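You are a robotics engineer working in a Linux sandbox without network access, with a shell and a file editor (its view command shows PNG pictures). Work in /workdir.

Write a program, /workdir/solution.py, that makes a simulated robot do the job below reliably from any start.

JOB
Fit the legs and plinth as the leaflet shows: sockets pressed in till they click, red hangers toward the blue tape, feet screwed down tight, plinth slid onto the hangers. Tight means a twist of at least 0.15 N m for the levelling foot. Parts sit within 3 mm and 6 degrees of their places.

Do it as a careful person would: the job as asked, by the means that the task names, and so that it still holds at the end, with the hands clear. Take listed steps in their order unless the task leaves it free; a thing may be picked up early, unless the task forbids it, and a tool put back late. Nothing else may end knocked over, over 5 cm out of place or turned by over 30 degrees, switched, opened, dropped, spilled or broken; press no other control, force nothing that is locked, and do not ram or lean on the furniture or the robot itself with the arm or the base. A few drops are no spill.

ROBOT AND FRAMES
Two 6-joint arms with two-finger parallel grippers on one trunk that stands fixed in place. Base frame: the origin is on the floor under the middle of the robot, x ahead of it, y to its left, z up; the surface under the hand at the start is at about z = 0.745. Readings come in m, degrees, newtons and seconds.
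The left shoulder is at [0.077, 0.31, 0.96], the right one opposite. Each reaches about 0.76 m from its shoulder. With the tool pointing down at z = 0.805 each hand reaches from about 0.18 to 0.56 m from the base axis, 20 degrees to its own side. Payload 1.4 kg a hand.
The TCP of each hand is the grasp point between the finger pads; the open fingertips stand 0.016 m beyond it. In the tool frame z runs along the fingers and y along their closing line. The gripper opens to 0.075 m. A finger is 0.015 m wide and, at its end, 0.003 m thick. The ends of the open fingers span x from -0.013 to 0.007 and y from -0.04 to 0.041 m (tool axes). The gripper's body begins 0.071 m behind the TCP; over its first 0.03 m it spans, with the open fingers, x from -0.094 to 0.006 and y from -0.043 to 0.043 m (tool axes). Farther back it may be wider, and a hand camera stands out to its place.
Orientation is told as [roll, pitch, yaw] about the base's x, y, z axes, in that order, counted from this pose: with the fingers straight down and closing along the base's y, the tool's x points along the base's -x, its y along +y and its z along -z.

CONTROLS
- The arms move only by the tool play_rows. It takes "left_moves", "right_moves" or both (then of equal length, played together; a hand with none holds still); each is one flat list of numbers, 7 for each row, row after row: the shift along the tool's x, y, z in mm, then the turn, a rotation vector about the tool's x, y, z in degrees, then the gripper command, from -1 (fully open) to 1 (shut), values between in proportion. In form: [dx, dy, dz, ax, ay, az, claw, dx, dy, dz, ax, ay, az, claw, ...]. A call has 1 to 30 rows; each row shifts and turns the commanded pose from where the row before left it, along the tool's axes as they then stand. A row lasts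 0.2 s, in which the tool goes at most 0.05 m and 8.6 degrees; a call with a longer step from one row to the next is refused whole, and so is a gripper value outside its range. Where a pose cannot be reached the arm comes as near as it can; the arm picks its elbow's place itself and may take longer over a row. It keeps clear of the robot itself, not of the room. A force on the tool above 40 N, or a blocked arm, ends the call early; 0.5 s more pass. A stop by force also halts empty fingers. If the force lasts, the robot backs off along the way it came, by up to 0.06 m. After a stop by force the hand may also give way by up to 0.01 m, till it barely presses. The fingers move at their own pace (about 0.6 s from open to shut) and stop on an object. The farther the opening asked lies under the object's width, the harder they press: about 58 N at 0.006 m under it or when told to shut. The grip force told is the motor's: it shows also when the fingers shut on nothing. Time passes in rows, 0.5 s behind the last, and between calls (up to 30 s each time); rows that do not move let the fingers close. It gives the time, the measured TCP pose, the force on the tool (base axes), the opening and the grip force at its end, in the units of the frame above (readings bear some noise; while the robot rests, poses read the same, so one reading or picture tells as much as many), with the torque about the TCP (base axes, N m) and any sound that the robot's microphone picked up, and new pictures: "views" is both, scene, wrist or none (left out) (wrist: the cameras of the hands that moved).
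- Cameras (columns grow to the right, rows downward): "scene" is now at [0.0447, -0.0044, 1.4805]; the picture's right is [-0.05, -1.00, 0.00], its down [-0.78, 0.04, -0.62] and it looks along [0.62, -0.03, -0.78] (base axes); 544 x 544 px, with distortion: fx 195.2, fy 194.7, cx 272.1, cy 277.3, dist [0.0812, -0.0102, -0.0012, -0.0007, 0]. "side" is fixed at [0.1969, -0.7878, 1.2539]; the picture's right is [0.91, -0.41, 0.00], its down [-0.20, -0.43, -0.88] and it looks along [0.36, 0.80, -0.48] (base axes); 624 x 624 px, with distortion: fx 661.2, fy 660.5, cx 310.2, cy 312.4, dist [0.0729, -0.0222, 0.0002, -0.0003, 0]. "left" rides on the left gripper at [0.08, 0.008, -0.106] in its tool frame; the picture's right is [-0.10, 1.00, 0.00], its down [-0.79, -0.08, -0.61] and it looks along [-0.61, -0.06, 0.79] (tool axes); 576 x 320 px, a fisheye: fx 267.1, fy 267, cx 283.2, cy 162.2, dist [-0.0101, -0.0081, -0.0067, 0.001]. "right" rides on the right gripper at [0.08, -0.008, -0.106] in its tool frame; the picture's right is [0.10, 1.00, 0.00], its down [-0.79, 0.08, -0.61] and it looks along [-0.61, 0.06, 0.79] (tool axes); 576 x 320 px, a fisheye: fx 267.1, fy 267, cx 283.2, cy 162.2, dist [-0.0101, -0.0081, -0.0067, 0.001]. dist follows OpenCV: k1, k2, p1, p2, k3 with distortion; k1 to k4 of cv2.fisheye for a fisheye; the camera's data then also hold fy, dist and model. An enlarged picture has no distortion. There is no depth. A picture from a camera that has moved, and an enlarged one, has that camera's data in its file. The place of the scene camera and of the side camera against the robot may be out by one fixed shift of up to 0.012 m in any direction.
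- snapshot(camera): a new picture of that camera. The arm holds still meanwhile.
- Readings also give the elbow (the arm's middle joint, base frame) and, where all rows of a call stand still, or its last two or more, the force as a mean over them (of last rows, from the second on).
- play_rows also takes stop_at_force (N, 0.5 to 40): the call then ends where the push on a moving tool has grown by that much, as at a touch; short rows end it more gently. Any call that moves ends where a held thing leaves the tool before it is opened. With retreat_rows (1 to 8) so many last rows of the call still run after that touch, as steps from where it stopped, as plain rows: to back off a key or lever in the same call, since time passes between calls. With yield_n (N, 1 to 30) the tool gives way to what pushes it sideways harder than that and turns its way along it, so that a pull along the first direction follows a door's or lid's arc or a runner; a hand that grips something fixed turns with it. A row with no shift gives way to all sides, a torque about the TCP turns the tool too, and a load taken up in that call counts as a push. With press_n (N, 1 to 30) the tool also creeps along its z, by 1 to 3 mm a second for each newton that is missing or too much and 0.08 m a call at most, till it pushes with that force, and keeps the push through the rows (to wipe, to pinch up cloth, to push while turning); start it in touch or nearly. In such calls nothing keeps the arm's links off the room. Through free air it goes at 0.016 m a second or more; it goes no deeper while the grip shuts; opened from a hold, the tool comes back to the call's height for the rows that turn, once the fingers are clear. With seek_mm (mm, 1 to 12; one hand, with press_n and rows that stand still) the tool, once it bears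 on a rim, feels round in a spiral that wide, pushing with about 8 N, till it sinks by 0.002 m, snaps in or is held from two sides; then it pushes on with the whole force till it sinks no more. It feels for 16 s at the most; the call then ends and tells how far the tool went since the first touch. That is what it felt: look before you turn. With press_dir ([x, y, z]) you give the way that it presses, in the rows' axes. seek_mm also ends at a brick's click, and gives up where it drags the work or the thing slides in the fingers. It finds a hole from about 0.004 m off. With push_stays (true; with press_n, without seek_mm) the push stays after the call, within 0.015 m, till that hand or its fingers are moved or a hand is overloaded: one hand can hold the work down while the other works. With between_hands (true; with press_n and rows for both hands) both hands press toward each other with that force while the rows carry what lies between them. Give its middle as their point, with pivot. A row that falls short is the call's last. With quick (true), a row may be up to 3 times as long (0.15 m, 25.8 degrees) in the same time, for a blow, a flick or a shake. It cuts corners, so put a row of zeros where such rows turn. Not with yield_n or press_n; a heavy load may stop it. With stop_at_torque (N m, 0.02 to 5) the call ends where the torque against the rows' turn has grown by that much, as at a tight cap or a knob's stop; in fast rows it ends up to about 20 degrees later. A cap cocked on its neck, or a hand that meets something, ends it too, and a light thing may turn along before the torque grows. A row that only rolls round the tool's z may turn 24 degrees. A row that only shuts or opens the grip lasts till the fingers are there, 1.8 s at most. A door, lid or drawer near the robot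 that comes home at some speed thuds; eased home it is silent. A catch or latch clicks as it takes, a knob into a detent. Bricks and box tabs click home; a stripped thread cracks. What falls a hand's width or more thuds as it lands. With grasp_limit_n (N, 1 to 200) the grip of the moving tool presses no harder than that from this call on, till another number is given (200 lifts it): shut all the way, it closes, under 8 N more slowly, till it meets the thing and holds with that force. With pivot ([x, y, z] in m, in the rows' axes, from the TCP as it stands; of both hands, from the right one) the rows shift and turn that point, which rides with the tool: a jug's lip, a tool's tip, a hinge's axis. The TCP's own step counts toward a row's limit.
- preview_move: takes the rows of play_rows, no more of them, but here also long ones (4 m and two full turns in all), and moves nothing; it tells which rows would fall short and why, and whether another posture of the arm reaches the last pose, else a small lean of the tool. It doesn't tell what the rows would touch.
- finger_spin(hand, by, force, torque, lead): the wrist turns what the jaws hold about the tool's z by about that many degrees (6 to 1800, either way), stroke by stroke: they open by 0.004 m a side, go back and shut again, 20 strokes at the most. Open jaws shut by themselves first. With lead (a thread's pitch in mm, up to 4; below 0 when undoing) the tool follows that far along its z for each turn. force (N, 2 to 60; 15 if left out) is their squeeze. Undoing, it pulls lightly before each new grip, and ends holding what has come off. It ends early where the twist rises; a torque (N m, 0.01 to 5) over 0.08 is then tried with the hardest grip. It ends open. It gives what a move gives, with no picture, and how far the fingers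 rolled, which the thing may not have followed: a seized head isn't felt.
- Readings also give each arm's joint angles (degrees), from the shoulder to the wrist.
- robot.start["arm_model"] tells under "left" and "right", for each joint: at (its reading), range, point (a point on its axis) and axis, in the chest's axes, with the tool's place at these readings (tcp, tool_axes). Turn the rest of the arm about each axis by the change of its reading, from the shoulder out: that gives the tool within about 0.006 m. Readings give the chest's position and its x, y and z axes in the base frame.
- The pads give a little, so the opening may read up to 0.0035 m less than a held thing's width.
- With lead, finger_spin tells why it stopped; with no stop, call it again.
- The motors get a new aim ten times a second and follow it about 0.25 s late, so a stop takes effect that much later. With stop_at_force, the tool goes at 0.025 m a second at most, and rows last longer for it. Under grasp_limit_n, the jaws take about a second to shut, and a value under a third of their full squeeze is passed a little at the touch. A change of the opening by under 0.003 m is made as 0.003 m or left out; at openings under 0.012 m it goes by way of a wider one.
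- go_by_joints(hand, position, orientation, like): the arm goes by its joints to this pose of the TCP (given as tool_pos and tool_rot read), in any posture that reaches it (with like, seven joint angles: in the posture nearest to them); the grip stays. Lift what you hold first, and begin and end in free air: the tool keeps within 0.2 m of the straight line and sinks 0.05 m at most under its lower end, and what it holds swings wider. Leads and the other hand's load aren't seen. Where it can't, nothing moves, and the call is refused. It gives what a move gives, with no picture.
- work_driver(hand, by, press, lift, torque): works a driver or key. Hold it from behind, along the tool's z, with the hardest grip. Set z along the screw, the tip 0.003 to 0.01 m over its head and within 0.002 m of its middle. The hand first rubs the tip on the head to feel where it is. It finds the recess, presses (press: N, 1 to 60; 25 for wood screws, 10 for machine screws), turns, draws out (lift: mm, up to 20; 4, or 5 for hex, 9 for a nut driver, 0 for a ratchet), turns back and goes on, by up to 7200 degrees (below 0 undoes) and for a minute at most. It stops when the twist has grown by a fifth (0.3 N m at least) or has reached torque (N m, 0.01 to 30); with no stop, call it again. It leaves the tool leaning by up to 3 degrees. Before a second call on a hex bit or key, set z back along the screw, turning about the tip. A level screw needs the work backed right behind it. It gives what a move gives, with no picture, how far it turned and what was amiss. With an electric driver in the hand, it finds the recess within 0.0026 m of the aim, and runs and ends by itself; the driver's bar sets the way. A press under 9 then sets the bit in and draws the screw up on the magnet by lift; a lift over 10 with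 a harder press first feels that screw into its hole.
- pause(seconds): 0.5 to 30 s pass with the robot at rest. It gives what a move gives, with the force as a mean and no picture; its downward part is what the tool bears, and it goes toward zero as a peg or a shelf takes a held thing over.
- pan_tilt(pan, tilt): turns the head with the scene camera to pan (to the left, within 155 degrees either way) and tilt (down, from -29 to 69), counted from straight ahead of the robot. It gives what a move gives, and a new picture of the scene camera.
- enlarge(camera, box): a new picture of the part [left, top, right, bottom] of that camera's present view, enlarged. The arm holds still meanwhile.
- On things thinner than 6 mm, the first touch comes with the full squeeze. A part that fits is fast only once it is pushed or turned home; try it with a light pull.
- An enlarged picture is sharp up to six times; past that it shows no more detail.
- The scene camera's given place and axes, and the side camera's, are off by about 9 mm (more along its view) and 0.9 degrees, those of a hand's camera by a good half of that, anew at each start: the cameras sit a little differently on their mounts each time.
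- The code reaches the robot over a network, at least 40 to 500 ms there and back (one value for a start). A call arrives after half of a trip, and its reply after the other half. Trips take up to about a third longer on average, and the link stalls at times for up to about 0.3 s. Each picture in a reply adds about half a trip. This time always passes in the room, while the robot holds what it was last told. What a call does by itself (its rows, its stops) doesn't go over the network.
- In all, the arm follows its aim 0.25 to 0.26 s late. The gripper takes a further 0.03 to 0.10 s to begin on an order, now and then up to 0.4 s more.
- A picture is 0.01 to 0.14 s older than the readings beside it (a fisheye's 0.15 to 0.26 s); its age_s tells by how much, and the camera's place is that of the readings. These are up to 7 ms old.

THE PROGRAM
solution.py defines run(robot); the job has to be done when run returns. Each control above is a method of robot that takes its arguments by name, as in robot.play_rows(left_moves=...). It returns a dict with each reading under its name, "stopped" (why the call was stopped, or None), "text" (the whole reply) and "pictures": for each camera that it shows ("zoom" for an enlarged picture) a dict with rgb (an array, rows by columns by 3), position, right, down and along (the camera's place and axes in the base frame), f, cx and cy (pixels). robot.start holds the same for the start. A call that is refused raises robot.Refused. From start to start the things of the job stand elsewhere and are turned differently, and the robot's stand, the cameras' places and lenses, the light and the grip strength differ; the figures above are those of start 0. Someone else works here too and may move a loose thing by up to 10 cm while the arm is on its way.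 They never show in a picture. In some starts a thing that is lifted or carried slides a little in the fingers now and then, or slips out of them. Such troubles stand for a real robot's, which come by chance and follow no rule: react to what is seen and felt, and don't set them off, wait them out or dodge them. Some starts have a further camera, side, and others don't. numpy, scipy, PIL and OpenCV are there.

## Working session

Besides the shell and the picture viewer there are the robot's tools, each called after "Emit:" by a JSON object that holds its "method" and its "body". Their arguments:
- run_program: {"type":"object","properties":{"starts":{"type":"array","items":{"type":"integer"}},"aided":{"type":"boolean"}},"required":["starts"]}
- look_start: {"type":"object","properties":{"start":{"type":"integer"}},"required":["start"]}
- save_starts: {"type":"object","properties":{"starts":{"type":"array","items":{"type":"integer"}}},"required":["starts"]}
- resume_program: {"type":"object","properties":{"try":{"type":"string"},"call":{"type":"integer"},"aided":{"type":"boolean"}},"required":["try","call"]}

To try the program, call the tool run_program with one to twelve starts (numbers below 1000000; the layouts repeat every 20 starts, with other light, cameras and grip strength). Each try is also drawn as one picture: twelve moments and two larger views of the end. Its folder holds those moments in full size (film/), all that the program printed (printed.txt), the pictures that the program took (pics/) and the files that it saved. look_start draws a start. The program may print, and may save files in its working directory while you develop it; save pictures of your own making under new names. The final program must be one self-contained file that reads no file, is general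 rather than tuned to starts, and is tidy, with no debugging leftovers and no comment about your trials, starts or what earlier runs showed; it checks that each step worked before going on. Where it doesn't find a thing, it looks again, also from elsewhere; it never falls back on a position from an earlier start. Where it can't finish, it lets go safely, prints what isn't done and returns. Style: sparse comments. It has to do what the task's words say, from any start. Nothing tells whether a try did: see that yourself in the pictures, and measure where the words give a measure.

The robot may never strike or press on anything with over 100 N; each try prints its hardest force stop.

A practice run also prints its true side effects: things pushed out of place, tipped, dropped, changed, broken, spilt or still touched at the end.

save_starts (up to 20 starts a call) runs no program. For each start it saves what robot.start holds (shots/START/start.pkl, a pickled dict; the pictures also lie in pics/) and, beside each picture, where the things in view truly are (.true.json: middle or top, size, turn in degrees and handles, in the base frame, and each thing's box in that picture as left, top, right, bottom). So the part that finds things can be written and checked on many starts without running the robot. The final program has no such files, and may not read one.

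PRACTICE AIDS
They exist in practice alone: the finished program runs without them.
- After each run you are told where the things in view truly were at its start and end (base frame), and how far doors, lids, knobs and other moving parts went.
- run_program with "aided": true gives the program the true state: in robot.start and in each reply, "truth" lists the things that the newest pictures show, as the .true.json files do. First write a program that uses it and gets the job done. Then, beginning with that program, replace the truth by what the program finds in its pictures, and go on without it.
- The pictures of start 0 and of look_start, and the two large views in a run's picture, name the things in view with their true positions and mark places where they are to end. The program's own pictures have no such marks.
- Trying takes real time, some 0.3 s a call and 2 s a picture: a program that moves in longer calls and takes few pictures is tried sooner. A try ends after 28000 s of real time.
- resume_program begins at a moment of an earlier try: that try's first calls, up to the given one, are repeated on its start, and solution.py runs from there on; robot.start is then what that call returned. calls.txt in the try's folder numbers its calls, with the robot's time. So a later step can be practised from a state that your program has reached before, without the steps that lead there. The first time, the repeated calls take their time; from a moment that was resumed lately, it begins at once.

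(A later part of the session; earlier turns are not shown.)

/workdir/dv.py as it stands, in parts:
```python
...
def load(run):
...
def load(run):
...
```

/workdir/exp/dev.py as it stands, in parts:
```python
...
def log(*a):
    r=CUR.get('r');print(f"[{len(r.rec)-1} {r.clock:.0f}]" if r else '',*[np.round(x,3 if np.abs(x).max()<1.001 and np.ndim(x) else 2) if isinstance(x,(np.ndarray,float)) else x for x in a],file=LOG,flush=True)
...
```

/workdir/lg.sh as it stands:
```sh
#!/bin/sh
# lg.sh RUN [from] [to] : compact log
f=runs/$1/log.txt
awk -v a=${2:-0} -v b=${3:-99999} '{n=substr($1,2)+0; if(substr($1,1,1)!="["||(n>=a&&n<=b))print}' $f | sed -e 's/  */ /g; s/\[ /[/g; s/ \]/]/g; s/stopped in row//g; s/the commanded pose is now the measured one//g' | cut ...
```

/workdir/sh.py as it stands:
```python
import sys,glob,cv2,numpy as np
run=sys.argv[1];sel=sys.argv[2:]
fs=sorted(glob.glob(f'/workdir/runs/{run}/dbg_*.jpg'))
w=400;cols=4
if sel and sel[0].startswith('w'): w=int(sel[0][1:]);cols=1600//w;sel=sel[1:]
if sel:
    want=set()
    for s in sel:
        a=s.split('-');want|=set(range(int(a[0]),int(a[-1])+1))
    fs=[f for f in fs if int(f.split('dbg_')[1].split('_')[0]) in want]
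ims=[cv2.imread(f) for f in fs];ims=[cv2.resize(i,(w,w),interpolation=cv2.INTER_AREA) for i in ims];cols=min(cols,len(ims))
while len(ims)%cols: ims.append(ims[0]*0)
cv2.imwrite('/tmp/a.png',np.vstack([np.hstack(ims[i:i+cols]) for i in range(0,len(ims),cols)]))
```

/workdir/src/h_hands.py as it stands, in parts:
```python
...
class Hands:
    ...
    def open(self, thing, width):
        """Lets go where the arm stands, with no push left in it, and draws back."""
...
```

```bash
cd /workdir && python3 sh.py 017_start108 w520 229 232 234 236 238 242; python3 - <<'E'
import pickle,numpy as np
rec=pickle.load(open('runs/017_start108/rec.pkl','rb'))
for i in list(range(1057,1062))+list(range(1091,1115)):
    r=rec[i]
    if r['call']!='enlarge':print(i,r['call'][:4],len(r['args'].get('right_moves',[]))//7,r.get('right_tool_pos'),r.get('right_tool_rot'),r.get('right_joint angles'),r['right_ft_force'],r['right_width'])
E
```

```text
1057 play 3 [0.4475, -0.4181, 0.8294] [2.5, -20.0, 1.2] [-18.7, 29.0, 0.0, 103.2, 29.7, 80.9, -18.8] [0.0, -0.5, -0.5] 0.0158
1058 play 3 [0.4417, -0.4163, 0.8492] [2.9, -18.2, 1.0] [-18.6, 27.3, 0.0, 100.5, 35.9, 81.3, -18.8] [-1.1, 0.0, -4.5] 0.0158
1059 play 25 [0.4796, -0.0543, 0.924] [2.0, -24.0, 99.5] [27.0, 51.7, 0.0, 42.0, 80.7, 66.5, -71.7] [3.7, 0.3, 11.8] 0.0158
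1060 play 9 [0.4823, -0.0545, 0.9215] [1.3, -23.9, 99.6] [27.0, 51.5, 0.0, 43.0, 79.4, 66.9, -71.7] [0.2, -0.1, 7.2] 0.0158
1061 play 9 [0.4814, -0.0495, 0.922] [2.0, -26.4, 99.3] [26.7, 51.7, 0.0, 42.8, 79.1, 64.3, -71.7] [1.9, -0.4, 6.9] 0.0158
1091 play 3 [0.3292, -0.5108, 0.8212] [1.7, -19.6, -28.3] [-39.3, 17.8, 0.0, 122.0, 21.2, 84.7, -10.4] [0.0, -0.5, -0.5] 0.0158
1092 play 3 [0.3235, -0.5056, 0.8429] [2.0, -17.7, -28.5] [-39.3, 15.1, 0.0, 119.6, 28.2, 84.7, -10.3] [-1.0, 0.8, -3.6] 0.0158
1093 play 29 [0.4825, -0.0494, 0.9026] [4.0, -24.1, 98.7] [27.2, 55.6, 0.0, 39.7, 80.6, 65.9, -71.5] [-3.1, -1.2, -3.4] 0.0158
1096 play 2 [0.4839, -0.0547, 0.8819] [5.0, -30.6, 97.2] [24.4, 52.5, 0.0, 51.3, 71.7, 59.4, -73.0] [7.7, 2.6, -1.6] 0.0158
1097 play 2 [0.4841, -0.0536, 0.8795] [5.0, -31.0, 97.1] [24.3, 52.5, 0.0, 51.8, 71.0, 58.9, -72.9] [4.3, 0.2, 0.9] 0.0158
1098 play 1 [0.4837, -0.0533, 0.8819] [5.0, -31.0, 97.7] [24.4, 52.7, 0.0, 51.0, 71.9, 58.9, -73.4] [4.4, 2.2, -2.2] 0.0158
1099 play 1 [0.4839, -0.0548, 0.8825] [5.0, -31.0, 97.2] [24.2, 52.4, 0.0, 51.3, 71.8, 58.9, -73.2] [-1.2, 0.4, -2.7] 0.0158
1102 play 3 [0.4845, -0.0527, 0.8777] [11.9, -30.3, 93.9] [24.0, 64.7, 0.0, 29.7, 87.3, 57.7, -73.6] [0.9, -0.3, -0.8] 0.0158
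1103 play 1 [0.489, -0.0495, 0.8835] [9.8, -31.7, 94.8] [23.9, 63.0, 0.0, 31.6, 84.9, 57.0, -73.6] [-6.5, -2.6, -4.0] 0.0158
1104 play 1 [0.4893, -0.0512, 0.8854] [10.1, -31.7, 94.7] [23.7, 63.5, 0.0, 30.1, 86.2, 56.9, -73.8] [7.9, 4.0, -2.5] 0.0158
1107 play 1 [0.4894, -0.0511, 0.885] [10.1, -31.6, 94.7] [23.7, 63.6, 0.0, 30.2, 86.1, 56.9, -73.8] [2.3, 1.2, -2.5] 0.0158
1108 go_b 0 [0.4924, -0.0507, 0.8793] [10.0, -31.4, 95.0] [23.7, 65.4, 0.0, 27.7, 86.8, 57.3, -74.1] [6.5, 1.1, 1.3] 0.0158
1109 play 1 [0.4891, -0.0515, 0.8805] [10.4, -31.0, 94.7] [23.8, 64.3, 0.0, 29.7, 86.3, 57.4, -73.8] [-8.1, -2.4, -3.7] 0.0158
1110 go_b 0 [0.4911, -0.0502, 0.8793] [10.0, -31.2, 94.9] [23.9, 64.6, 0.0, 29.2, 86.0, 57.4, -73.8] [-7.7, -3.5, -2.4] 0.0158
1111 play 10 [0.4893, -0.0507, 0.8803] [10.1, -31.2, 94.9] [23.9, 63.7, 0.0, 30.9, 85.3, 57.3, -73.8] [7.1, 3.4, -0.1] 0.0158
1112 go_b 0 [0.4908, -0.0513, 0.8791] [10.0, -31.2, 94.8] [23.8, 64.3, 0.0, 30.1, 85.6, 57.3, -73.9] [-6.4, -2.2, -1.0] 0.0158
1113 play 25 [0.4868, -0.0516, 0.8785] [10.6, -31.1, 94.5] [23.9, 62.8, 0.0, 33.1, 84.4, 57.3, -73.7] [1.4, 0.4, 3.0] 0.0158
1114 play 25 [0.4859, -0.0496, 0.8635] [11.3, -30.3, 94.4] [24.3, 63.8, 0.0, 34.4, 82.7, 57.9, -73.4] [4.1, 2.9, -2.0] 0.0158
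```

View /tmp/a.png

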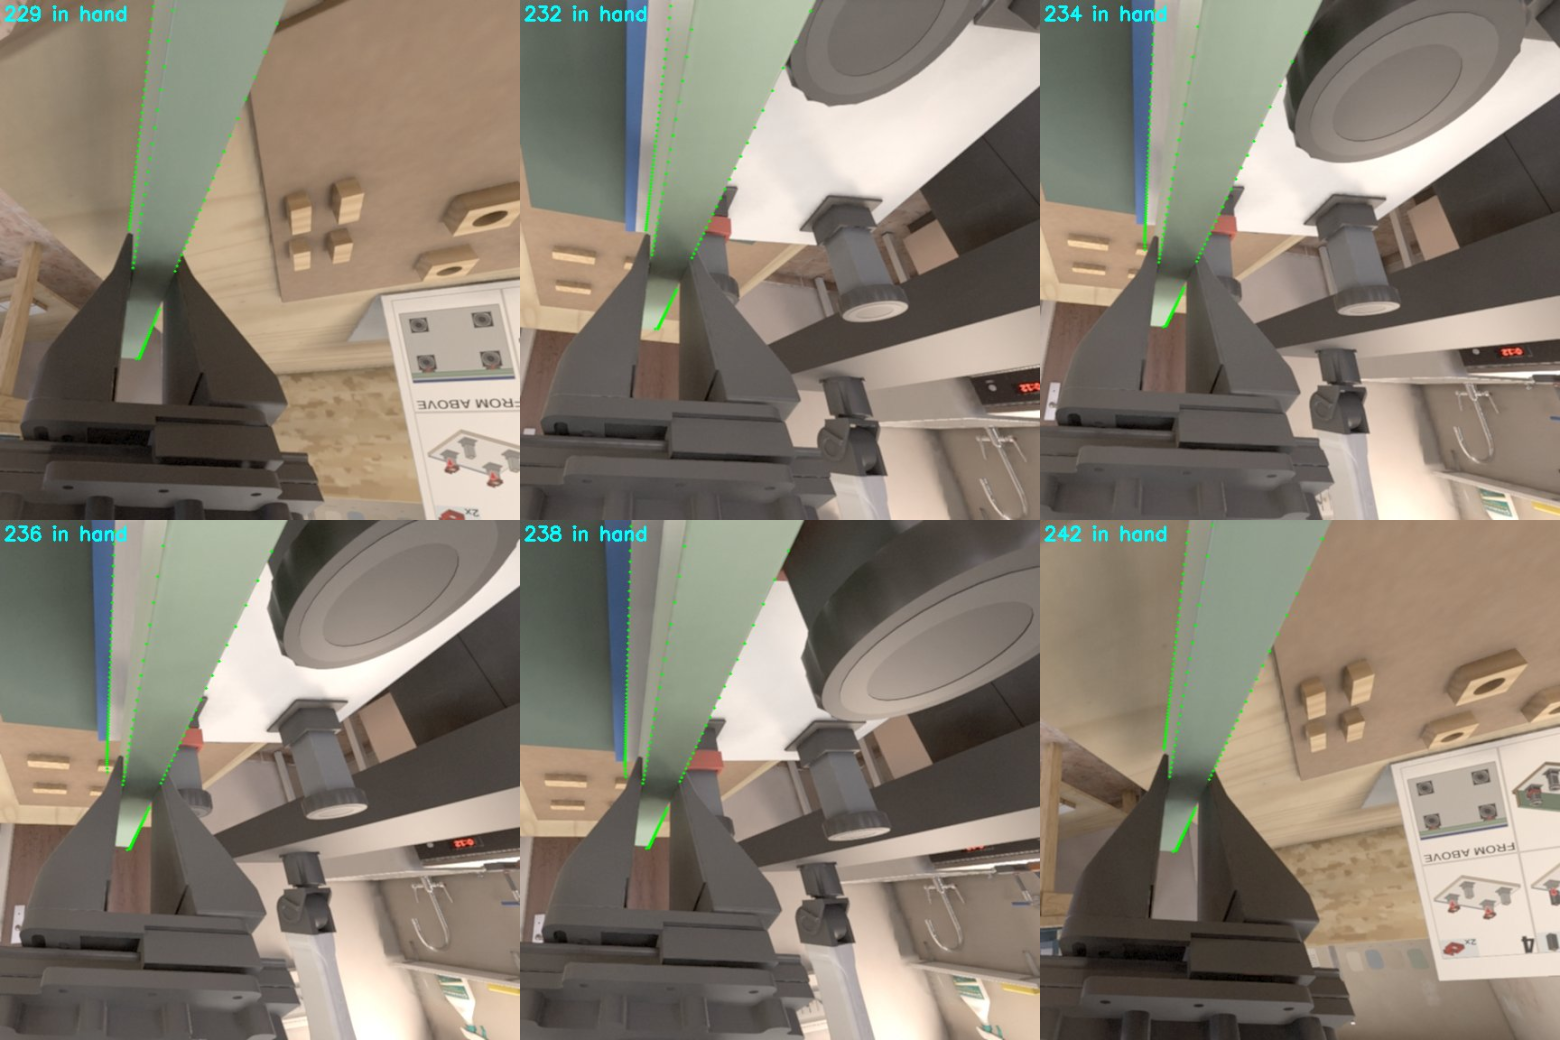

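```bash
cd /workdir && echo == 104; W=175 ./lg.sh 017_start104 1130 1241 | grep -v -E "still |floor " | head -50; echo == 115;  W=175 ./lg.sh 017_start115 1030 1212 | grep -v -E "still |floor |twist|wound|stroke|fitted foot" | head -90
```

```text
== 104
[1130 1887] STEP plinth 14
[1130 1887] board effort 0.0 0
[1130 1887] MOVE right plinth 11.99 False [0.43 -0.32 0.76] [0.3 -0.18 0.75] 1.83 0.0
[1135 1898] #258 locate plinth 0.95/244 [0.2 -1.5 -4.6 -0.2 -1.1 0.9]
[1139 1903] take [-0.18 0.39 -0.78 0.17 -0. 0.38] width 15.6 16.0
[1141 1906] ! play_rows None  4 (right hand): the held thing left the tool; 
[1142 1907] TROUBLE the part has slipped out
[1156 1916] #259 SURVEY board [0.4 0.07] -12.88 0.92 missing [0, 0, 0, 0, 0] []
[1156 1916] STEP plinth 14
[1156 1916] board effort 0.0 0
[1156 1916] MOVE right plinth 11.99 False [0.43 -0.32 0.76] [0.3 -0.18 0.75] 1.84 0.0
[1159 1927] #260 locate plinth 0.95/243 [0.3 -2. -4.4 -0.3 -1.2 0.9]
[1165 1933] take [-0.12 -0.11 0.01 0.19 -0. 0.18] width 15.6 16.0
[1168 1939] #261 in hand 0.94/91 [-0.2 -1.5 -0.5 -0.8 0.2 -0.1]
[1172 1945] put down [-0.68 -2.24 -1.1 -0.27 -0.4 0.01]
[1175 1948] STEP plinth 14
[1175 1948] board effort 0.0 0
[1175 1948] MOVE left plinth 4.87 True [0.3 -0.19 0.75] [0.42 0.15 0.77] 22.77 22.5
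[1180 1963] #262 locate plinth 0.81/271 [-0.6 8.8 3.8 0.5 1.8 -0.]
[1186 1972] take [1.64 -0.69 1.68 0.09 0.38 -0.07] width 15.6 16.0
[1191 1982] #263 in hand 0.89/108 [-1.8 -0.8 -2.7 -0.5 1.6 -0.]
[1197 1988] #265 in hand 0.88/125 [7.6 -2. -2.2 -0.1 0.1 0.2]
[1197 1988] poised [0.46 1.21 5.39 0.26 -1.57 0.13]
[1202 1993] #267 in hand 0.92/134 [4.3 -1. -0.2 0.1 0.2 -0.1]
[1202 1993] poised [-4.97 0.36 -0.7 -0.23 -0.19 -0.03]
[1205 2000] plinth 2.22 [-5.08 -5.58 17.26 -0.63 0.68 -0.42]
[1206 2006] plinth 2.62 [-5.2 -5.2 16.85 -0.67 0.59 -0.62]
[1207 2011] plinth 3.04 [-5.4 -3.42 16.44 -0.48 0.65 -0.53]
[1210 2017] #269 in hand 0.95/126 [1. 0.3 -1.3 0.3 -0.2 0.2]
[1210 2017] in? -1.57 -1.55 2.41
[1217 2026] #271 in hand 0.93/128 [0.2 -0.4 0.9 -0.2 0.5 -0.1]
[1217 2026] poised [1.65 1.55 0.64 0.32 -0.86 0.82]
[1220 2032] plinth 1.89 [-5.94 -4.24 17.58 -0.61 0.38 -0.35]
[1221 2038] plinth 3.2 [-4.17 -3.19 16.28 -0.51 0.16 -0.57]
[1222 2043] plinth 10.42 [-4.04 -3.64 9.05 -0.47 0.65 -0.31]
[1224 2043] #273 in hand 0.90/135 [-0.5 -0.2 0.7 -0.1 0.8 -0.1]
[1224 2043] in? -1.13 -1.49 9.7
[1225 2049] slid [-3.34 0.38 -1.02 -0.04 0.7 -0.03]
[1230 2053] #276 fitted plinth 0.96/206 [-0.4 1. -1. 0.1 0.2 0.1]
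[1230 2053] inspect plinth [0.17 0.8 -1.43] lean 0.27 felt 0.0 False
[1241 2060] #277 SURVEY board [0.4 0.07] -12.86 0.86 missing [0, 0, 0, 0, 0] []
[1241 2060] DONE [1, 1, 1, 1, 1, 1, 1, 1, 1, 1, 1, 1, 1, 1, 1]
== 115
[1030 1831] STEP plinth 14
[1030 1831] board effort 0.23 0
[1030 1831] MOVE right plinth 0.34 True [0.39 -0.28 0.75] [0.34 -0.02 0.77] 7.23 7.5
[1035 1843] #229 locate plinth 0.97/210 [3.8 1.3 1.8 -2.3 -0.8 2.4]
[1040 1849] take [1.13 0.28 -0.22 0.06 0.07 -0.07] width 15.8 16.0
[1044 1854] #230 in hand 0.89/71 [-1.1 -0.2 2.8 -0.2 2. 0.1]
[1050 1861] #232 in hand 0.88/77 [-4.6 0.7 4.5 1. 3.3 0.5]
[1050 1861] poised [3.25 -0.56 -5.42 -1.33 -2.83 -0.32]
[1055 1866] #234 in hand 0.92/63 [0.5 -1.1 -2.9 -1. 0.2 -0.]
[1055 1866] poised [1.63 1.91 4.55 1.47 -0.39 0.4]
[1058 1873] plinth 3.48 [-2.46 3.63 16.02 0.24 0.48 0.65]
[1059 1879] plinth 4.0 [-1.45 1.84 15.49 0.04 0.38 0.51]
[1060 1885] plinth 4.1 [-1.2 1.52 15.4 -0.05 0.28 0.39]
[1063 1890] #236 in hand 0.95/77 [4.5 1.7 -2. 0.9 -3.7 -0.8]
[1063 1890] in? -3.92 -2.39 14.22
[1070 1899] #238 in hand 0.89/82 [0.6 0.5 -0.3 0.3 -0.3 -0.]
[1070 1899] poised [-0.56 -1.84 0.54 -0.48 0.46 -0.02]
[1073 1906] plinth 8.71 [0.19 5.12 10.78 0.2 0.13 0.1]
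[1075 1906] #240 in hand 0.89/85 [-0.2 0.1 0.4 0.1 0. -0.]
[1075 1906] in? -1.37 -3.42 8.58
[1082 1915] #242 in hand 0.83/85 [0.1 -0. -0.4 -0. 0.1 -0.]
[1082 1915] poised [-0.02 -2.2 -0.95 -0.06 0.41 -0.35]
[1085 1922] plinth 8.41 [0.55 5.22 11.07 0.67 0.2 0.05]
[1087 1922] #244 in hand 0.89/83 [-0.2 0.1 0.2 0.1 0.1 -0.]
[1087 1922] in? -1.55 -3.51 8.27
[1094 1930] #246 in hand 0.87/87 [0. 0.5 -0. 0.3 -0. -0.]
[1094 1930] poised [1.9 -2.12 0.86 -0.37 0.14 -0.13]
[1097 1937] plinth 12.17 [-0.13 5.71 7.3 0.29 0.16 0.13]
[1099 1937] #248 in hand 0.89/86 [0.2 -0.5 0.9 -0.3 -0.7 -0.1]
[1099 1937] in? -1.8 -3.11 11.01
[1106 1946] #250 in hand 0.86/85 [-0.1 0.2 -1. -0. 0.7 0.1]
[1106 1946] poised [3.72 -1.62 3.05 -0.2 -1.09 -0.39]
[1111 1951] #252 in hand 0.89/82 [0.1 -0.2 -0.1 -0.1 -0. -0.]
[1111 1951] poised [0.46 -0.48 -0.53 0.12 -0.24 -0.12]
[1114 1958] plinth 0.93 [2.06 4.94 18.54 0.6 -0.14 -0.]
[1115 1964] plinth 0.92 [4.31 4.63 18.55 0.97 -0.53 0.24]
[1116 1970] plinth 12.24 [0.75 5.6 7.23 0.78 0.46 0.14]
[1118 1970] #254 in hand 0.90/82 [-0.3 0. 0.3 0.1 0.1 -0.]
[1118 1970] in? -1.28 -3.59 12.92
[1125 1978] #256 in hand 0.84/85 [0.2 0.1 -0.2 0. -0.1 0.]
[1125 1978] poised [0.24 -3. 0.15 -0.46 0.35 -0.31]
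[1128 1985] plinth 9.54 [0.47 5.34 9.94 0.69 0.05 -0.05]
[1130 1985] #258 in hand 0.90/84 [1.2 -0.1 -0.1 -0. 0.4 0.]
[1130 1985] in? -3.06 -3.4 9.33
[1131 1990] TROUBLE the plinth does not go in
[1134 1996] #260 in hand 0.90/86 [-0.3 0.6 0.2 0.2 -0.1 0.]
[1138 2003] put down [2.06 -0.23 -2.55 -0.14 0.09 0.09]
[1152 2011] left? plinth 0.39 522 [0.16 1.03 3.69] 0.1
[1152 2011] #261 SURVEY board [0.34 0.07] 179.44 0.93 missing [0, 0, 0, 0, 0] [('plinth', 'any way', 0.76)]
[1152 2011] STEP plinth 14
[1152 2011] board effort 0.23 0
[1152 2011] MOVE right plinth 0.31 True [0.31 -0.37 0.75] [0.34 -0.02 0.77] 6.0 7.5
[1155 2030] #262 locate plinth 0.93/276 [-3.4 -2.5 -3.4 -1.1 -1.5 0.1]
[1160 2036] take [-0.87 0.08 -0.7 -0.15 -0.23 -0.02] width 15.8 16.0
[1164 2043] #263 in hand 0.90/89 [2.4 0.4 -1. 0.3 0.3 0.1]
[1170 2049] #265 in hand 0.93/89 [0.3 -0. -0.4 -0. -0.2 -0.1]
[1170 2049] poised [2.28 0.33 2.85 0.31 -0.09 -0.38]
[1175 2055] #267 in hand 0.92/89 [0. 0.1 0.1 0.1 -0. -0.]
[1175 2055] poised [0.7 -0.48 0.6 0.09 0.1 -0.12]
[1178 2062] plinth 1.85 [0.89 3.99 17.64 0.83 -0.09 -0.08]
[1179 2068] plinth 2.1 [2.55 3.55 17.39 0.43 -0.19 -0.13]
[1180 2073] plinth 2.27 [3.27 3.26 17.22 0.52 -0.19 -0.12]
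[1183 2079] #269 in hand 0.94/85 [0.2 0.1 -0.1 0. -0.1 -0.1]
[1183 2079] in? -7.88 -1.44 1.1
[1190 2088] #271 in hand 0.90/90 [-0.1 0.1 0.2 0.1 -0. -0.]
[1190 2088] poised [1.55 -1.45 1.64 -0.26 0.11 -0.19]
[1193 2095] plinth 11.32 [-0.56 4.54 8.17 0.48 0.49 0.03]
[1195 2095] #273 in hand 0.92/86 [-0. 0. 0.1 0. 0. 0.]
[1195 2095] in? -0.11 -2.56 11.55
[1196 2100] slid [2.77 -1.38 -1.33 -0.21 -0.17 -0.16]
[1201 2104] #276 fitted plinth 0.92/210 [1.8 -2.1 -0.9 0. 0.1 -0.4]
[1201 2104] inspect plinth [0.32 -2.26 1.41] lean 0.11 felt 0.0 False
[1212 2112] #277 SURVEY board [0.34 0.07] 179.54 0.81 missing [0, 0, 0, 0, 0] []
[1212 2112] DONE [1, 1, 1, 1, 1, 1, 1, 1, 1, 1, 1, 1, 1, 1, 1]
```

```bash
cd /workdir && W=160 ./lg.sh 017_start107 | grep -E "STEP|MOVE|TROUBLE|SURVEY|DRAG|left\?|inspect|! play_rows [a-z]+ " | grep -v STEP | cut -c1-130 | head -100
```

```text
[18 9] #1 SURVEY board [0.41 0.11] -89.72 1.0 missing [0, 0, 0, 0, 0] []
[51 100] #12 SURVEY board [0.41 0.11] -89.72 1.0 missing [0, 0, 0, 0, 0] []
[51 100] MOVE left socket 0.51 True [0.49 0.45 0.76] [0.34 0.19 0.77] 6.58 7.5
[78 164] ! play_rows snap None
[84 170] inspect socket [0.09 -0.14 0.33] lean 0.39 felt 0.0 True
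[84 170] MOVE left socket 0.59 True [0.36 0.53 0.76] [0.34 0.02 0.77] 9.23 7.5
[109 223] ! play_rows snap None
[115 230] inspect socket [0.21 -0.17 0.76] lean 0.16 felt 0.0 True
[115 230] MOVE left socket 1.05 True [0.52 0.36 0.77] [0.46 0.19 0.77] 6.73 7.5
[137 275] ! play_rows snap None
[143 281] inspect socket [0.16 -0.14 0.03] lean 1.04 felt 0.0 True
[143 281] MOVE left socket 6.98 True [0.24 0.4 0.76] [0.47 0.02 0.77] 20.06 15.0
[172 336] ! play_rows snap None
[178 344] inspect socket [0.08 -0.14 0.4] lean 0.33 felt 0.0 True
[178 344] MOVE left post 3.03 True [0.49 0.29 0.75] [0.47 0.02 0.78] 12.04 15.0
[204 392] inspect post [0.01 0.68 -0.28] lean 0.92 felt 1.08 False
[204 392] MOVE left post 0.04 True [0.25 0.2 0.75] [0.46 0.19 0.78] 0.75 0.0
[230 441] inspect post [-0.64 0.26 -3.6] lean 0.3 felt 0.0 False
[230 441] MOVE left post 0.0 True [0.26 0.29 0.75] [0.34 0.02 0.78] 1.16 0.0
[259 504] inspect post [0.03 0.17 -2.19] lean 0.65 felt 0.0 False
[259 504] MOVE left post 19.97 False [0.29 0.55 0.76] [0.33 0.45 0.77] 7.22 7.5
[278 543] MOVE left post 11.95 True [0.33 0.45 0.77] [0.33 0.19 0.78] 52.2 37.5
[309 602] inspect post [-0.1 0.52 -0.69] lean 0.44 felt 0.0 False
[309 602] MOVE right hanger 14.08 False [0.35 -0.16 0.75] [0.3 -0.07 0.75] 0.82 0.0
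[331 650] MOVE left hanger 5.9 True [0.3 -0.07 0.75] [0.46 0.02 0.8] 22.61 22.5
[361 714] inspect hanger [-0.05 0.16 -1.31] lean 1.68 felt 0.0 False
[361 714] MOVE left hanger 10.31 True [0.26 0. 0.76] [0.46 0.19 0.8] 14.21 22.5
[363 720] MOVE left hanger 4.98 True [0.25 0. 0.76] [0.46 0.19 0.8] 14.72 15.0
[391 777] inspect hanger [-0.11 0.1 -1.21] lean 1.17 felt 1.11 False
[391 777] MOVE right foot 6.72 True [0.43 -0.14 0.75] [0.46 0.02 0.84] 20.42 22.5
[422 838] inspect foot [2.2 7.42 27.38] lean 0.73 felt 12.19 False
[422 838] TROUBLE the foot is not seen in its place
[436 855] #110 SURVEY board [0.41 0.11] -89.19 0.92 missing [0, 0, 0, 0, 0] []
[584 1158] MOVE right foot 14.64 False [0.34 -0.31 0.75] [0.33 -0.1 0.75] 1.32 0.0
[602 1192] MOVE left foot 0.64 True [0.33 -0.1 0.75] [0.46 0.19 0.84] 0.25 0.0
[636 1260] inspect foot [-0.16 -0.09 11.54] lean 0.35 felt 11.56 False
[743 1488] MOVE right foot 4.03 True [0.56 -0.13 0.74] [0.34 0.02 0.84] 20.59 22.5
[748 1501] TROUBLE the foot is not where it was
[762 1514] #170 SURVEY board [0.41 0.1] -89.5 0.93 missing [0, 0, 0, 0, 0] []
[762 1514] MOVE right foot 7.74 True [0.6 -0.21 0.75] [0.34 0.02 0.84] 22.68 22.5
[776 1554] TROUBLE the post is not in its place
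[797 1589] #176 SURVEY board [0.41 0.1] -89.49 0.93 missing [0, 0, 0, 0, 0] []
[797 1589] MOVE right foot 3.97 True [0.34 -0.19 0.75] [0.34 0.02 0.84] 6.74 7.5
[830 1656] inspect foot [0.54 0.31 11.19] lean 0.49 felt 10.84 False
[963 1932] MOVE right foot 28.53 False [0.23 -0.14 0.77] [0.31 -0.15 0.78] 19.09 22.5
[983 1972] MOVE left foot 12.4 True [0.31 -0.14 0.78] [0.34 0.19 0.84] 52.86 37.5
[988 1987] MOVE left foot 12.62 True [0.32 -0.14 0.78] [0.34 0.19 0.84] 52.69 37.5
[1000 2009] TROUBLE the post is not in its place
[1020 2036] #217 SURVEY board [0.41 0.1] -89.44 0.92 missing [0, 0, 0, 0, 0] []
[1020 2036] MOVE left foot 0.25 True [0.27 0.56 0.74] [0.34 0.19 0.84] 1.2 0.0
[1052 2102] inspect foot [-0.13 0.31 11.02] lean 0.09 felt 11.51 False
[1175 2366] MOVE right plinth 17.31 False [0.53 -0.3 0.75] [0.39 -0.14 0.75] 13.13 15.0
[1195 2403] MOVE left plinth 9.41 True [0.39 -0.14 0.75] [0.49 0.1 0.77] 29.63 30.0
[1277 2540] TROUBLE the floor is not where it was
[1298 2574] left? plinth 0.43 276 [-0.5 2.18 6.67] 0.15
[1298 2574] #280 SURVEY board [0.38 0.1] -87.91 0.93 missing [0, 0, 0, 0, 0] []
[1298 2574] MOVE left plinth 1.49 True [0.27 0.56 0.75] [0.47 0.11 0.77] 13.41 15.0
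```

```bash
cd /workdir && W=170 ./lg.sh 017_start107 412 423 | cut -c1-150;  W=170 ./lg.sh 017_start107 770 777| cut -c1-150;  W=170 ./lg.sh 017_start107 995 1001| cut -c1-150; W=170 ./lg.sh 017_start107 1195 1278 | grep -v "floor 1.0"| cut -c1-150; W=170 ./lg.sh 017_start104 408 415| cut -c1-150
```

```text
[416 831] side test [5.27 5.97] 3.53
[417 834] first turn 42 [-0.19 -0.63 12.19 0.43 -0.18 -35.57]
[422 838] #108 floor 0.81 0.61/1100 [-7.9 -9.7 -9. -1.8 1.2 -0.1]
[422 838] #109 fitted foot 0.92/135 [5. 6.8 24.7 0.7 0.1 -0.]
[422 838] inspect foot [2.2 7.42 27.38] lean 0.73 felt 12.19 False
[422 838] TROUBLE the foot is not seen in its place
 File "solution.py", line 2250, in run
 try: _run(r)
 ~~~~^^^
 File "solution.py", line 2207, in run
 job.work()
 ~~~~~~~~^^
 File "solution.py", line 2268, in _work2
 _work(job);s=job.scene;log('DONE',[int(p.done) for p in s.places])
 ~~~~~^^^^^
 File "solution.py", line 2191, in work
 begun = self.step(place, begun)
 File "solution.py", line 2262, in _logged_step
 return _step(job,place,begun)
 File "solution.py", line 2145, in step
 self.carry_out(move, place)
 ~~~~~~~~~~~~~~^^^^^^^^^^^^^
 File "solution.py", line 2097, in carry_out
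 self.fit_held(place)
 ~~~~~~~~~~~~~^^^^^^^
 File "solution.py", line 1949, in fit_held
 on_floor = self.approach(place)
 File "solution.py", line 1790, in approach
 self.travel(lifted(arm, aimed))
 ~~~~~~~~~~~^^^^^^^^^^^^^^^^^^^^
 File "solution.py", line 1525, in travel
 self.go(line(arm.ordered, start, 25 * MM) + arm.swing(start, arm.aim(over)) + line(arm.aim(over), arm.aim(goal), 20 * MM))
 ~~~~~~~^^^^^^^^^^^^^^^^^^^^^^^^^^^^^^^^^^^^^^^^^^^^^^^^^^^^^^^^^^^^^^^^^^^^^^^^^^^^^^^^^^^^^^^^^^^^^^^^^^^^^^^^^^^^^^^^^^^
 File "solution.py", line 1502, in go
 stop = self.arm.play(orders, **options)
 File "solution.py", line 680, in play
 reply = self.robot.play_rows(**{self.hand + "_moves": [float(v) for v in rows]}, **options)
 File "solution.py", line 2242, in f
 r = getattr(s._r, name)(**k); s._keep(name, k, r)
 ~~~~~~~^^^^^^^^^^^^
 File "solution.py", line 2239, in _keep
 if s.clock>LIMIT: raise SystemError('time')
 ^^^^^^^^^^^^^^^^^^^^^^^^^
SystemError: time

[771 1540] take [-0.8 1.28 -1.34 -0.22 0.04 0.24] width 42.9 42.4
[776 1554] #172 in hand 0.99/118 [1.9 -0.8 0.2 -1.4 -1.4 0.]
[776 1554] #173 floor 1.00 0.94/796 [-0.5 -0.8 0.7 -0.3 0.3 0.2]
[776 1554] #174 fitted post 0.00/0 [0. 0. 0. 0. 0. 0.]
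[776 1554] TROUBLE the post is not in its place
 File "solution.py", line 2250, in run
 try: _run(r)
 ~~~~^^^
 File "solution.py", line 2207, in run
 job.work()
 ~~~~~~~~^^
 File "solution.py", line 2268, in _work2
 _work(job);s=job.scene;log('DONE',[int(p.done) for p in s.places])
 ~~~~~^^^^^
 File "solution.py", line 2191, in work
 begun = self.step(place, begun)
 File "solution.py", line 2262, in _logged_step
 return _step(job,place,begun)
 File "solution.py", line 2145, in step
 self.carry_out(move, place)
 ~~~~~~~~~~~~~~^^^^^^^^^^^^^
 File "solution.py", line 2097, in carry_out
 self.fit_held(place)
 ~~~~~~~~~~~~~^^^^^^^
 File "solution.py", line 1949, in fit_held
 on_floor = self.approach(place)
 File "solution.py", line 1790, in approach
 self.travel(lifted(arm, aimed))
 ~~~~~~~~~~~^^^^^^^^^^^^^^^^^^^^
 File "solution.py", line 1525, in travel
 self.go(line(arm.ordered, start, 25 * MM) + arm.swing(start, arm.aim(over)) + line(arm.aim(over), arm.aim(goal), 20 * MM))
 ~~~~~~~^^^^^^^^^^^^^^^^^^^^^^^^^^^^^^^^^^^^^^^^^^^^^^^^^^^^^^^^^^^^^^^^^^^^^^^^^^^^^^^^^^^^^^^^^^^^^^^^^^^^^^^^^^^^^^^^^^^
 File "solution.py", line 1502, in go
 stop = self.arm.play(orders, **options)
 File "solution.py", line 680, in play
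 reply = self.robot.play_rows(**{self.hand + "_moves": [float(v) for v in rows]}, **options)
 File "solution.py", line 2242, in f
 r = getattr(s._r, name)(**k); s._keep(name, k, r)
 ~~~~~~~^^^^^^^^^^^^
 File "solution.py", line 2239, in _keep
 if s.clock>LIMIT: raise SystemError('time')
 ^^^^^^^^^^^^^^^^^^^^^^^^^
SystemError: time

[995 1998] take [-0.04 -0.44 -0.03 0.1 0.06 0.18] width 41.6 42.4
[1000 2009] #213 in hand 0.97/96 [-0.2 0.3 0.6 0.8 -0. 0.]
[1000 2009] #214 floor 1.00 0.92/1315 [-0.5 -0.7 1.2 -0.3 0.4 0.3]
[1000 2009] #215 fitted post 0.00/0 [0. 0. 0. 0. 0. 0.]
[1000 2009] TROUBLE the post is not in its place
 File "solution.py", line 2250, in run
 try: _run(r)
 ~~~~^^^
 File "solution.py", line 2207, in run
 job.work()
 ~~~~~~~~^^
 File "solution.py", line 2268, in _work2
 _work(job);s=job.scene;log('DONE',[int(p.done) for p in s.places])
 ~~~~~^^^^^
 File "solution.py", line 2191, in work
 begun = self.step(place, begun)
 File "solution.py", line 2262, in _logged_step
 return _step(job,place,begun)
 File "solution.py", line 2145, in step
 self.carry_out(move, place)
 ~~~~~~~~~~~~~~^^^^^^^^^^^^^
 File "solution.py", line 2097, in carry_out
 self.fit_held(place)
 ~~~~~~~~~~~~~^^^^^^^
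 File "solution.py", line 1949, in fit_held
 on_floor = self.approach(place)
 File "solution.py", line 1790, in approach
 self.travel(lifted(arm, aimed))
 ~~~~~~~~~~~^^^^^^^^^^^^^^^^^^^^
 File "solution.py", line 1525, in travel
 self.go(line(arm.ordered, start, 25 * MM) + arm.swing(start, arm.aim(over)) + line(arm.aim(over), arm.aim(goal), 20 * MM))
 ~~~~~~~^^^^^^^^^^^^^^^^^^^^^^^^^^^^^^^^^^^^^^^^^^^^^^^^^^^^^^^^^^^^^^^^^^^^^^^^^^^^^^^^^^^^^^^^^^^^^^^^^^^^^^^^^^^^^^^^^^^
 File "solution.py", line 1502, in go
 stop = self.arm.play(orders, **options)
 File "solution.py", line 680, in play
 reply = self.robot.play_rows(**{self.hand + "_moves": [float(v) for v in rows]}, **options)
 File "solution.py", line 2242, in f
 r = getattr(s._r, name)(**k); s._keep(name, k, r)
 ~~~~~~~^^^^^^^^^^^^
 File "solution.py", line 2239, in _keep
 if s.clock>LIMIT: raise SystemError('time')
 ^^^^^^^^^^^^^^^^^^^^^^^^^
SystemError: time

[1195 2403] STEP plinth 14
[1195 2403] board effort 2.11 0
[1195 2403] MOVE left plinth 9.41 True [0.39 -0.14 0.75] [0.49 0.1 0.77] 29.63 30.0
[1200 2416] #252 locate plinth 0.98/213 [3.9 -0.8 3. -0.2 -0.7 0.5]
[1206 2426] take [0.11 -0.39 -0.37 0.23 -0.01 0.09] width 15.8 16.0
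[1210 2434] #253 in hand 0.98/121 [-4.7 1.4 -1.1 0.9 2.9 -0.5]
[1210 2434] #254 floor 0.98 0.82/1364 [1.3 -0.4 2.1 -0.1 0.1 -0.5]
[1216 2442] #255 in hand 0.98/121 [-0.1 -0.3 0.1 -0.1 0.1 0.1]
[1216 2442] poised [0.23 0.09 5.65 -0.44 -0.31 0.05]
[1221 2449] #257 in hand 0.98/121 [-0.1 0.1 -0. 0.1 0. -0.]
[1221 2449] poised [1.41 0.48 1.29 -0.25 -0.23 0.07]
[1224 2458] plinth 11.08 [-7.08 2.12 8.39 0.53 1.02 -0.1]
[1226 2458] #259 in hand 0.98/120 [0.1 0.3 -0.2 0.1 -0.1 -0.]
[1226 2458] in? -3.43 -5.03 10.82
[1233 2468] #261 in hand 0.97/74 [-0. -0.1 -0. 0. -0. -0.1]
[1233 2468] poised [2.1 0.71 5.53 -0.4 -0.46 0.22]
[1238 2476] #263 in hand 0.94/86 [0.9 0.1 4.9 0.5 0.4 -0.2]
[1238 2476] poised [-0. 0.63 -4.23 -0.46 -0.6 -0.11]
[1241 2484] plinth 8.05 [-5.88 1.84 11.42 0.49 0.58 -0.48]
[1243 2484] #265 in hand 1.00/76 [-0.4 -2.3 -3.4 -1.4 -0.5 0.4]
[1243 2484] in? -1.02 -4.41 10.99
[1250 2495] #267 in hand 1.00/75 [0. -0.7 -0.1 0. -0.1 -0.]
[1250 2495] poised [3.57 0.71 5.42 -0.47 -0.62 -0.19]
[1255 2502] #269 in hand 0.98/117 [7.5 -0.2 0.8 -0.3 -4.7 0.1]
[1255 2502] poised [-5.36 -0.44 2.76 -0.13 4.2 -0.13]
[1258 2510] plinth 11.36 [-2.01 0.43 8.14 0.12 0.44 0.07]
[1260 2510] #271 in hand 0.99/124 [7.2 1.2 0.3 0.4 -4.7 -0.1]
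[1260 2510] in? -2.55 8.08 10.48
[1267 2521] #273 in hand 0.92/125 [1.9 -0.5 0.9 -0.4 -0.9 0.2]
[1267 2521] #274 floor 0.84 0.75/1345 [-1.4 0.2 4.8 0. -0.3 0.7]
[1267 2521] poised [-8.2 0.67 2.65 0.29 1.4 0.6]
[1272 2532] #275 in hand 0.93/123 [-0.1 1.6 -0.8 0.5 -0.2 -0.3]
[1272 2532] #276 floor 0.98 0.75/1322 [-0.3 0.2 4.2 -0.1 0. -0.1]
[1272 2532] poised [-7.46 -2.49 -4.92 -0.76 2.2 0.52]
[1275 2540] plinth 13.34 [-27.07 3.06 6.17 0.8 5.16 1.05]
[1277 2540] #277 in hand 0.97/132 [6.2 -0.2 0.8 -0.1 -3.6 0.1]
[1277 2540] #278 floor 0.74 0.69/1233 [-29.7 -1.4 4.6 -0. -0.1 1.2]
[1277 2540] TROUBLE the floor is not where it was
 File "solution.py", line 2250, in run
 try: _run(r)
 ~~~~^^^
 File "solution.py", line 2207, in run
 job.work()
 ~~~~~~~~^^
 File "solution.py", line 2268, in _work2
 _work(job);s=job.scene;log('DONE',[int(p.done) for p in s.places])
 ~~~~~^^^^^
 File "solution.py", line 2191, in work
 begun = self.step(place, begun)
 File "solution.py", line 2262, in _logged_step
 return _step(job,place,begun)
 File "solution.py", line 2145, in step
 self.carry_out(move, place)
 ~~~~~~~~~~~~~~^^^^^^^^^^^^^
 File "solution.py", line 2097, in carry_out
 self.fit_held(place)
 ~~~~~~~~~~~~~^^^^^^^
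 File "solution.py", line 1949, in fit_held
 on_floor = self.approach(place)
 File "solution.py", line 1790, in approach
 self.travel(lifted(arm, aimed))
 ~~~~~~~~~~~^^^^^^^^^^^^^^^^^^^^
 File "solution.py", line 1525, in travel
 self.go(line(arm.ordered, start, 25 * MM) + arm.swing(start, arm.aim(over)) + line(arm.aim(over), arm.aim(goal), 20 * MM))
 ~~~~~~~^^^^^^^^^^^^^^^^^^^^^^^^^^^^^^^^^^^^^^^^^^^^^^^^^^^^^^^^^^^^^^^^^^^^^^^^^^^^^^^^^^^^^^^^^^^^^^^^^^^^^^^^^^^^^^^^^^^
 File "solution.py", line 1502, in go
 stop = self.arm.play(orders, **options)
 File "solution.py", line 680, in play
 reply = self.robot.play_rows(**{self.hand + "_moves": [float(v) for v in rows]}, **options)
 File "solution.py", line 2242, in f
 r = getattr(s._r, name)(**k); s._keep(name, k, r)
 ~~~~~~~^^^^^^^^^^^^
 File "solution.py", line 2239, in _keep
 if s.clock>LIMIT: raise SystemError('time')
 ^^^^^^^^^^^^^^^^^^^^^^^^^
SystemError: time

[410 652] take [0.5 -0.2 -3.22 -0.36 0.12 -0.17] width 34.1 34.9
[414 656] #111 in hand 0.99/198 [0. -0.3 -0. 0.3 -0.5 -0.]
[414 656] #112 floor 1.00 0.85/1503 [1.1 0.8 -0.8 -0.3 -0.6 0.3]
[414 656] #113 fitted post 1.00/17 [0.4 -0.2 1. 0.6 0.2 -0.1]
[414 656] TROUBLE the post is not in its place
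```

```bash
cd /workdir && cat > lg.sh <<'E'
#!/bin/sh
# lg.sh RUN [from] [to] : compact log
f=runs/$1/log.txt
awk -v a=${2:-0} -v b=${3:-99999} '{if(substr($1,1,1)=="[")n=substr($1,2)+0; if(n>=a&&n<=b)print}' $f | sed -e 's/  */ /g; s/\[ /[/g; s/ \]/]/g; s/stopped in row//g; s/the commanded pose is now the measured one//g' | cut -c1-${W:-200}
E
python3 - <<'E'
import pickle,glob,numpy as np
n=0
for f in sorted(glob.glob('runs/*/rec.pkl')):
    try: rec=pickle.load(open(f,'rb'))
    except Exception as e: continue
    picks=0
    for i,r in enumerate(rec):
        if r.get('stopped') and 'left the tool' in r['stopped']:
            a=r['args'];h='left' if 'left_moves' in a else 'right'
            # time since grip
            j=i-1
            while j>0 and not (rec[j].get(h+'_width',0)>rec[i-1].get(h+'_width',0)+.005 if h+'_width' in rec[i-1] else False) and i-j<30: j-=1
            print(f[5:-8],i,r['stopped'][:30],len(a[h+'_moves'])//7,'w',rec[i-1].get(h+'_width'),'from',rec[i-1].get(h+'_tool_pos'),'to',r[h+'_tool_pos'],'calls since grip',i-j,r.get('heard'))
    n+=1
print(n)
E
```

```text
011_start18 50 stopped in row 6 (left hand):  6 w 0.0334 from [0.5622, 0.3018, 0.7881] to [0.5616, 0.3026, 0.8667] calls since grip 2 None
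013_start10 610 stopped in row 5 (left hand):  11 w 0.049 from [0.3779, 0.0771, 0.854] to [0.3666, 0.0809, 0.8316] calls since grip 30 None
016_start69 412 stopped in row 20 (left hand): 20 w 0.0432 from [0.4601, 0.0062, 0.8792] to [0.4592, -0.0065, 0.8824] calls since grip 2 None
016_start78 402 stopped in row 20 (right hand) 20 w 0.0425 from [0.5189, -0.1019, 0.8661] to [0.5043, -0.0822, 0.8635] calls since grip 2 None
016_start79 230 stopped in row 16 (left hand): 22 w 0.0429 from [0.4593, 0.0938, 0.8766] to [0.4673, 0.0771, 0.8783] calls since grip 2 None
016_start79 240 stopped in row 18 (left hand): 22 w 0.0429 from [0.458, 0.0934, 0.88] to [0.4621, 0.0715, 0.8799] calls since grip 2 None
016_start79 250 stopped in row 18 (left hand): 22 w 0.0429 from [0.4574, 0.0927, 0.8784] to [0.4633, 0.0762, 0.876] calls since grip 2 None
016_start79 261 stopped in row 17 (left hand): 22 w 0.0426 from [0.4585, 0.0941, 0.8787] to [0.4678, 0.0737, 0.8773] calls since grip 2 None
016_start79 271 stopped in row 14 (left hand): 22 w 0.0429 from [0.4574, 0.0942, 0.8777] to [0.4698, 0.0793, 0.8798] calls since grip 2 None
016_start79 291 stopped in row 17 (left hand): 22 w 0.0426 from [0.4584, 0.0944, 0.8783] to [0.4663, 0.0736, 0.8776] calls since grip 2 None
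016_start79 301 stopped in row 17 (left hand): 22 w 0.0429 from [0.4569, 0.0968, 0.8773] to [0.4648, 0.0761, 0.8766] calls since grip 2 None
016_start79 311 stopped in row 16 (left hand): 22 w 0.0429 from [0.4561, 0.0993, 0.8808] to [0.4674, 0.0782, 0.8805] calls since grip 2 None
016_start79 322 stopped in row 18 (left hand): 22 w 0.0429 from [0.4551, 0.0997, 0.8804] to [0.463, 0.0765, 0.8811] calls since grip 2 None
016_start79 370 stopped in row 13 (left hand): 22 w 0.0429 from [0.4566, 0.1008, 0.8772] to [0.475, 0.0875, 0.8809] calls since grip 2 None
016_start79 380 stopped in row 16 (left hand): 22 w 0.0429 from [0.4546, 0.1006, 0.8775] to [0.4643, 0.086, 0.88] calls since grip 2 None
016_start79 390 stopped in row 21 (left hand): 22 w 0.0429 from [0.4548, 0.0984, 0.8788] to [0.454, 0.0775, 0.8764] calls since grip 2 None
016_start79 400 stopped in row 20 (left hand): 22 w 0.0432 from [0.455, 0.1031, 0.8811] to [0.4556, 0.082, 0.8803] calls since grip 2 None
017_start103 97 stopped in row 1 (left hand):  3 w None from None to [0.3288, -0.0673, 0.8342] calls since grip 30 None
017_start104 1141 stopped in row 4 (right hand): 18 w 0.0156 from [0.4505, -0.3262, 0.8536] to [0.4352, -0.3008, 0.8733] calls since grip 3 None
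62
```

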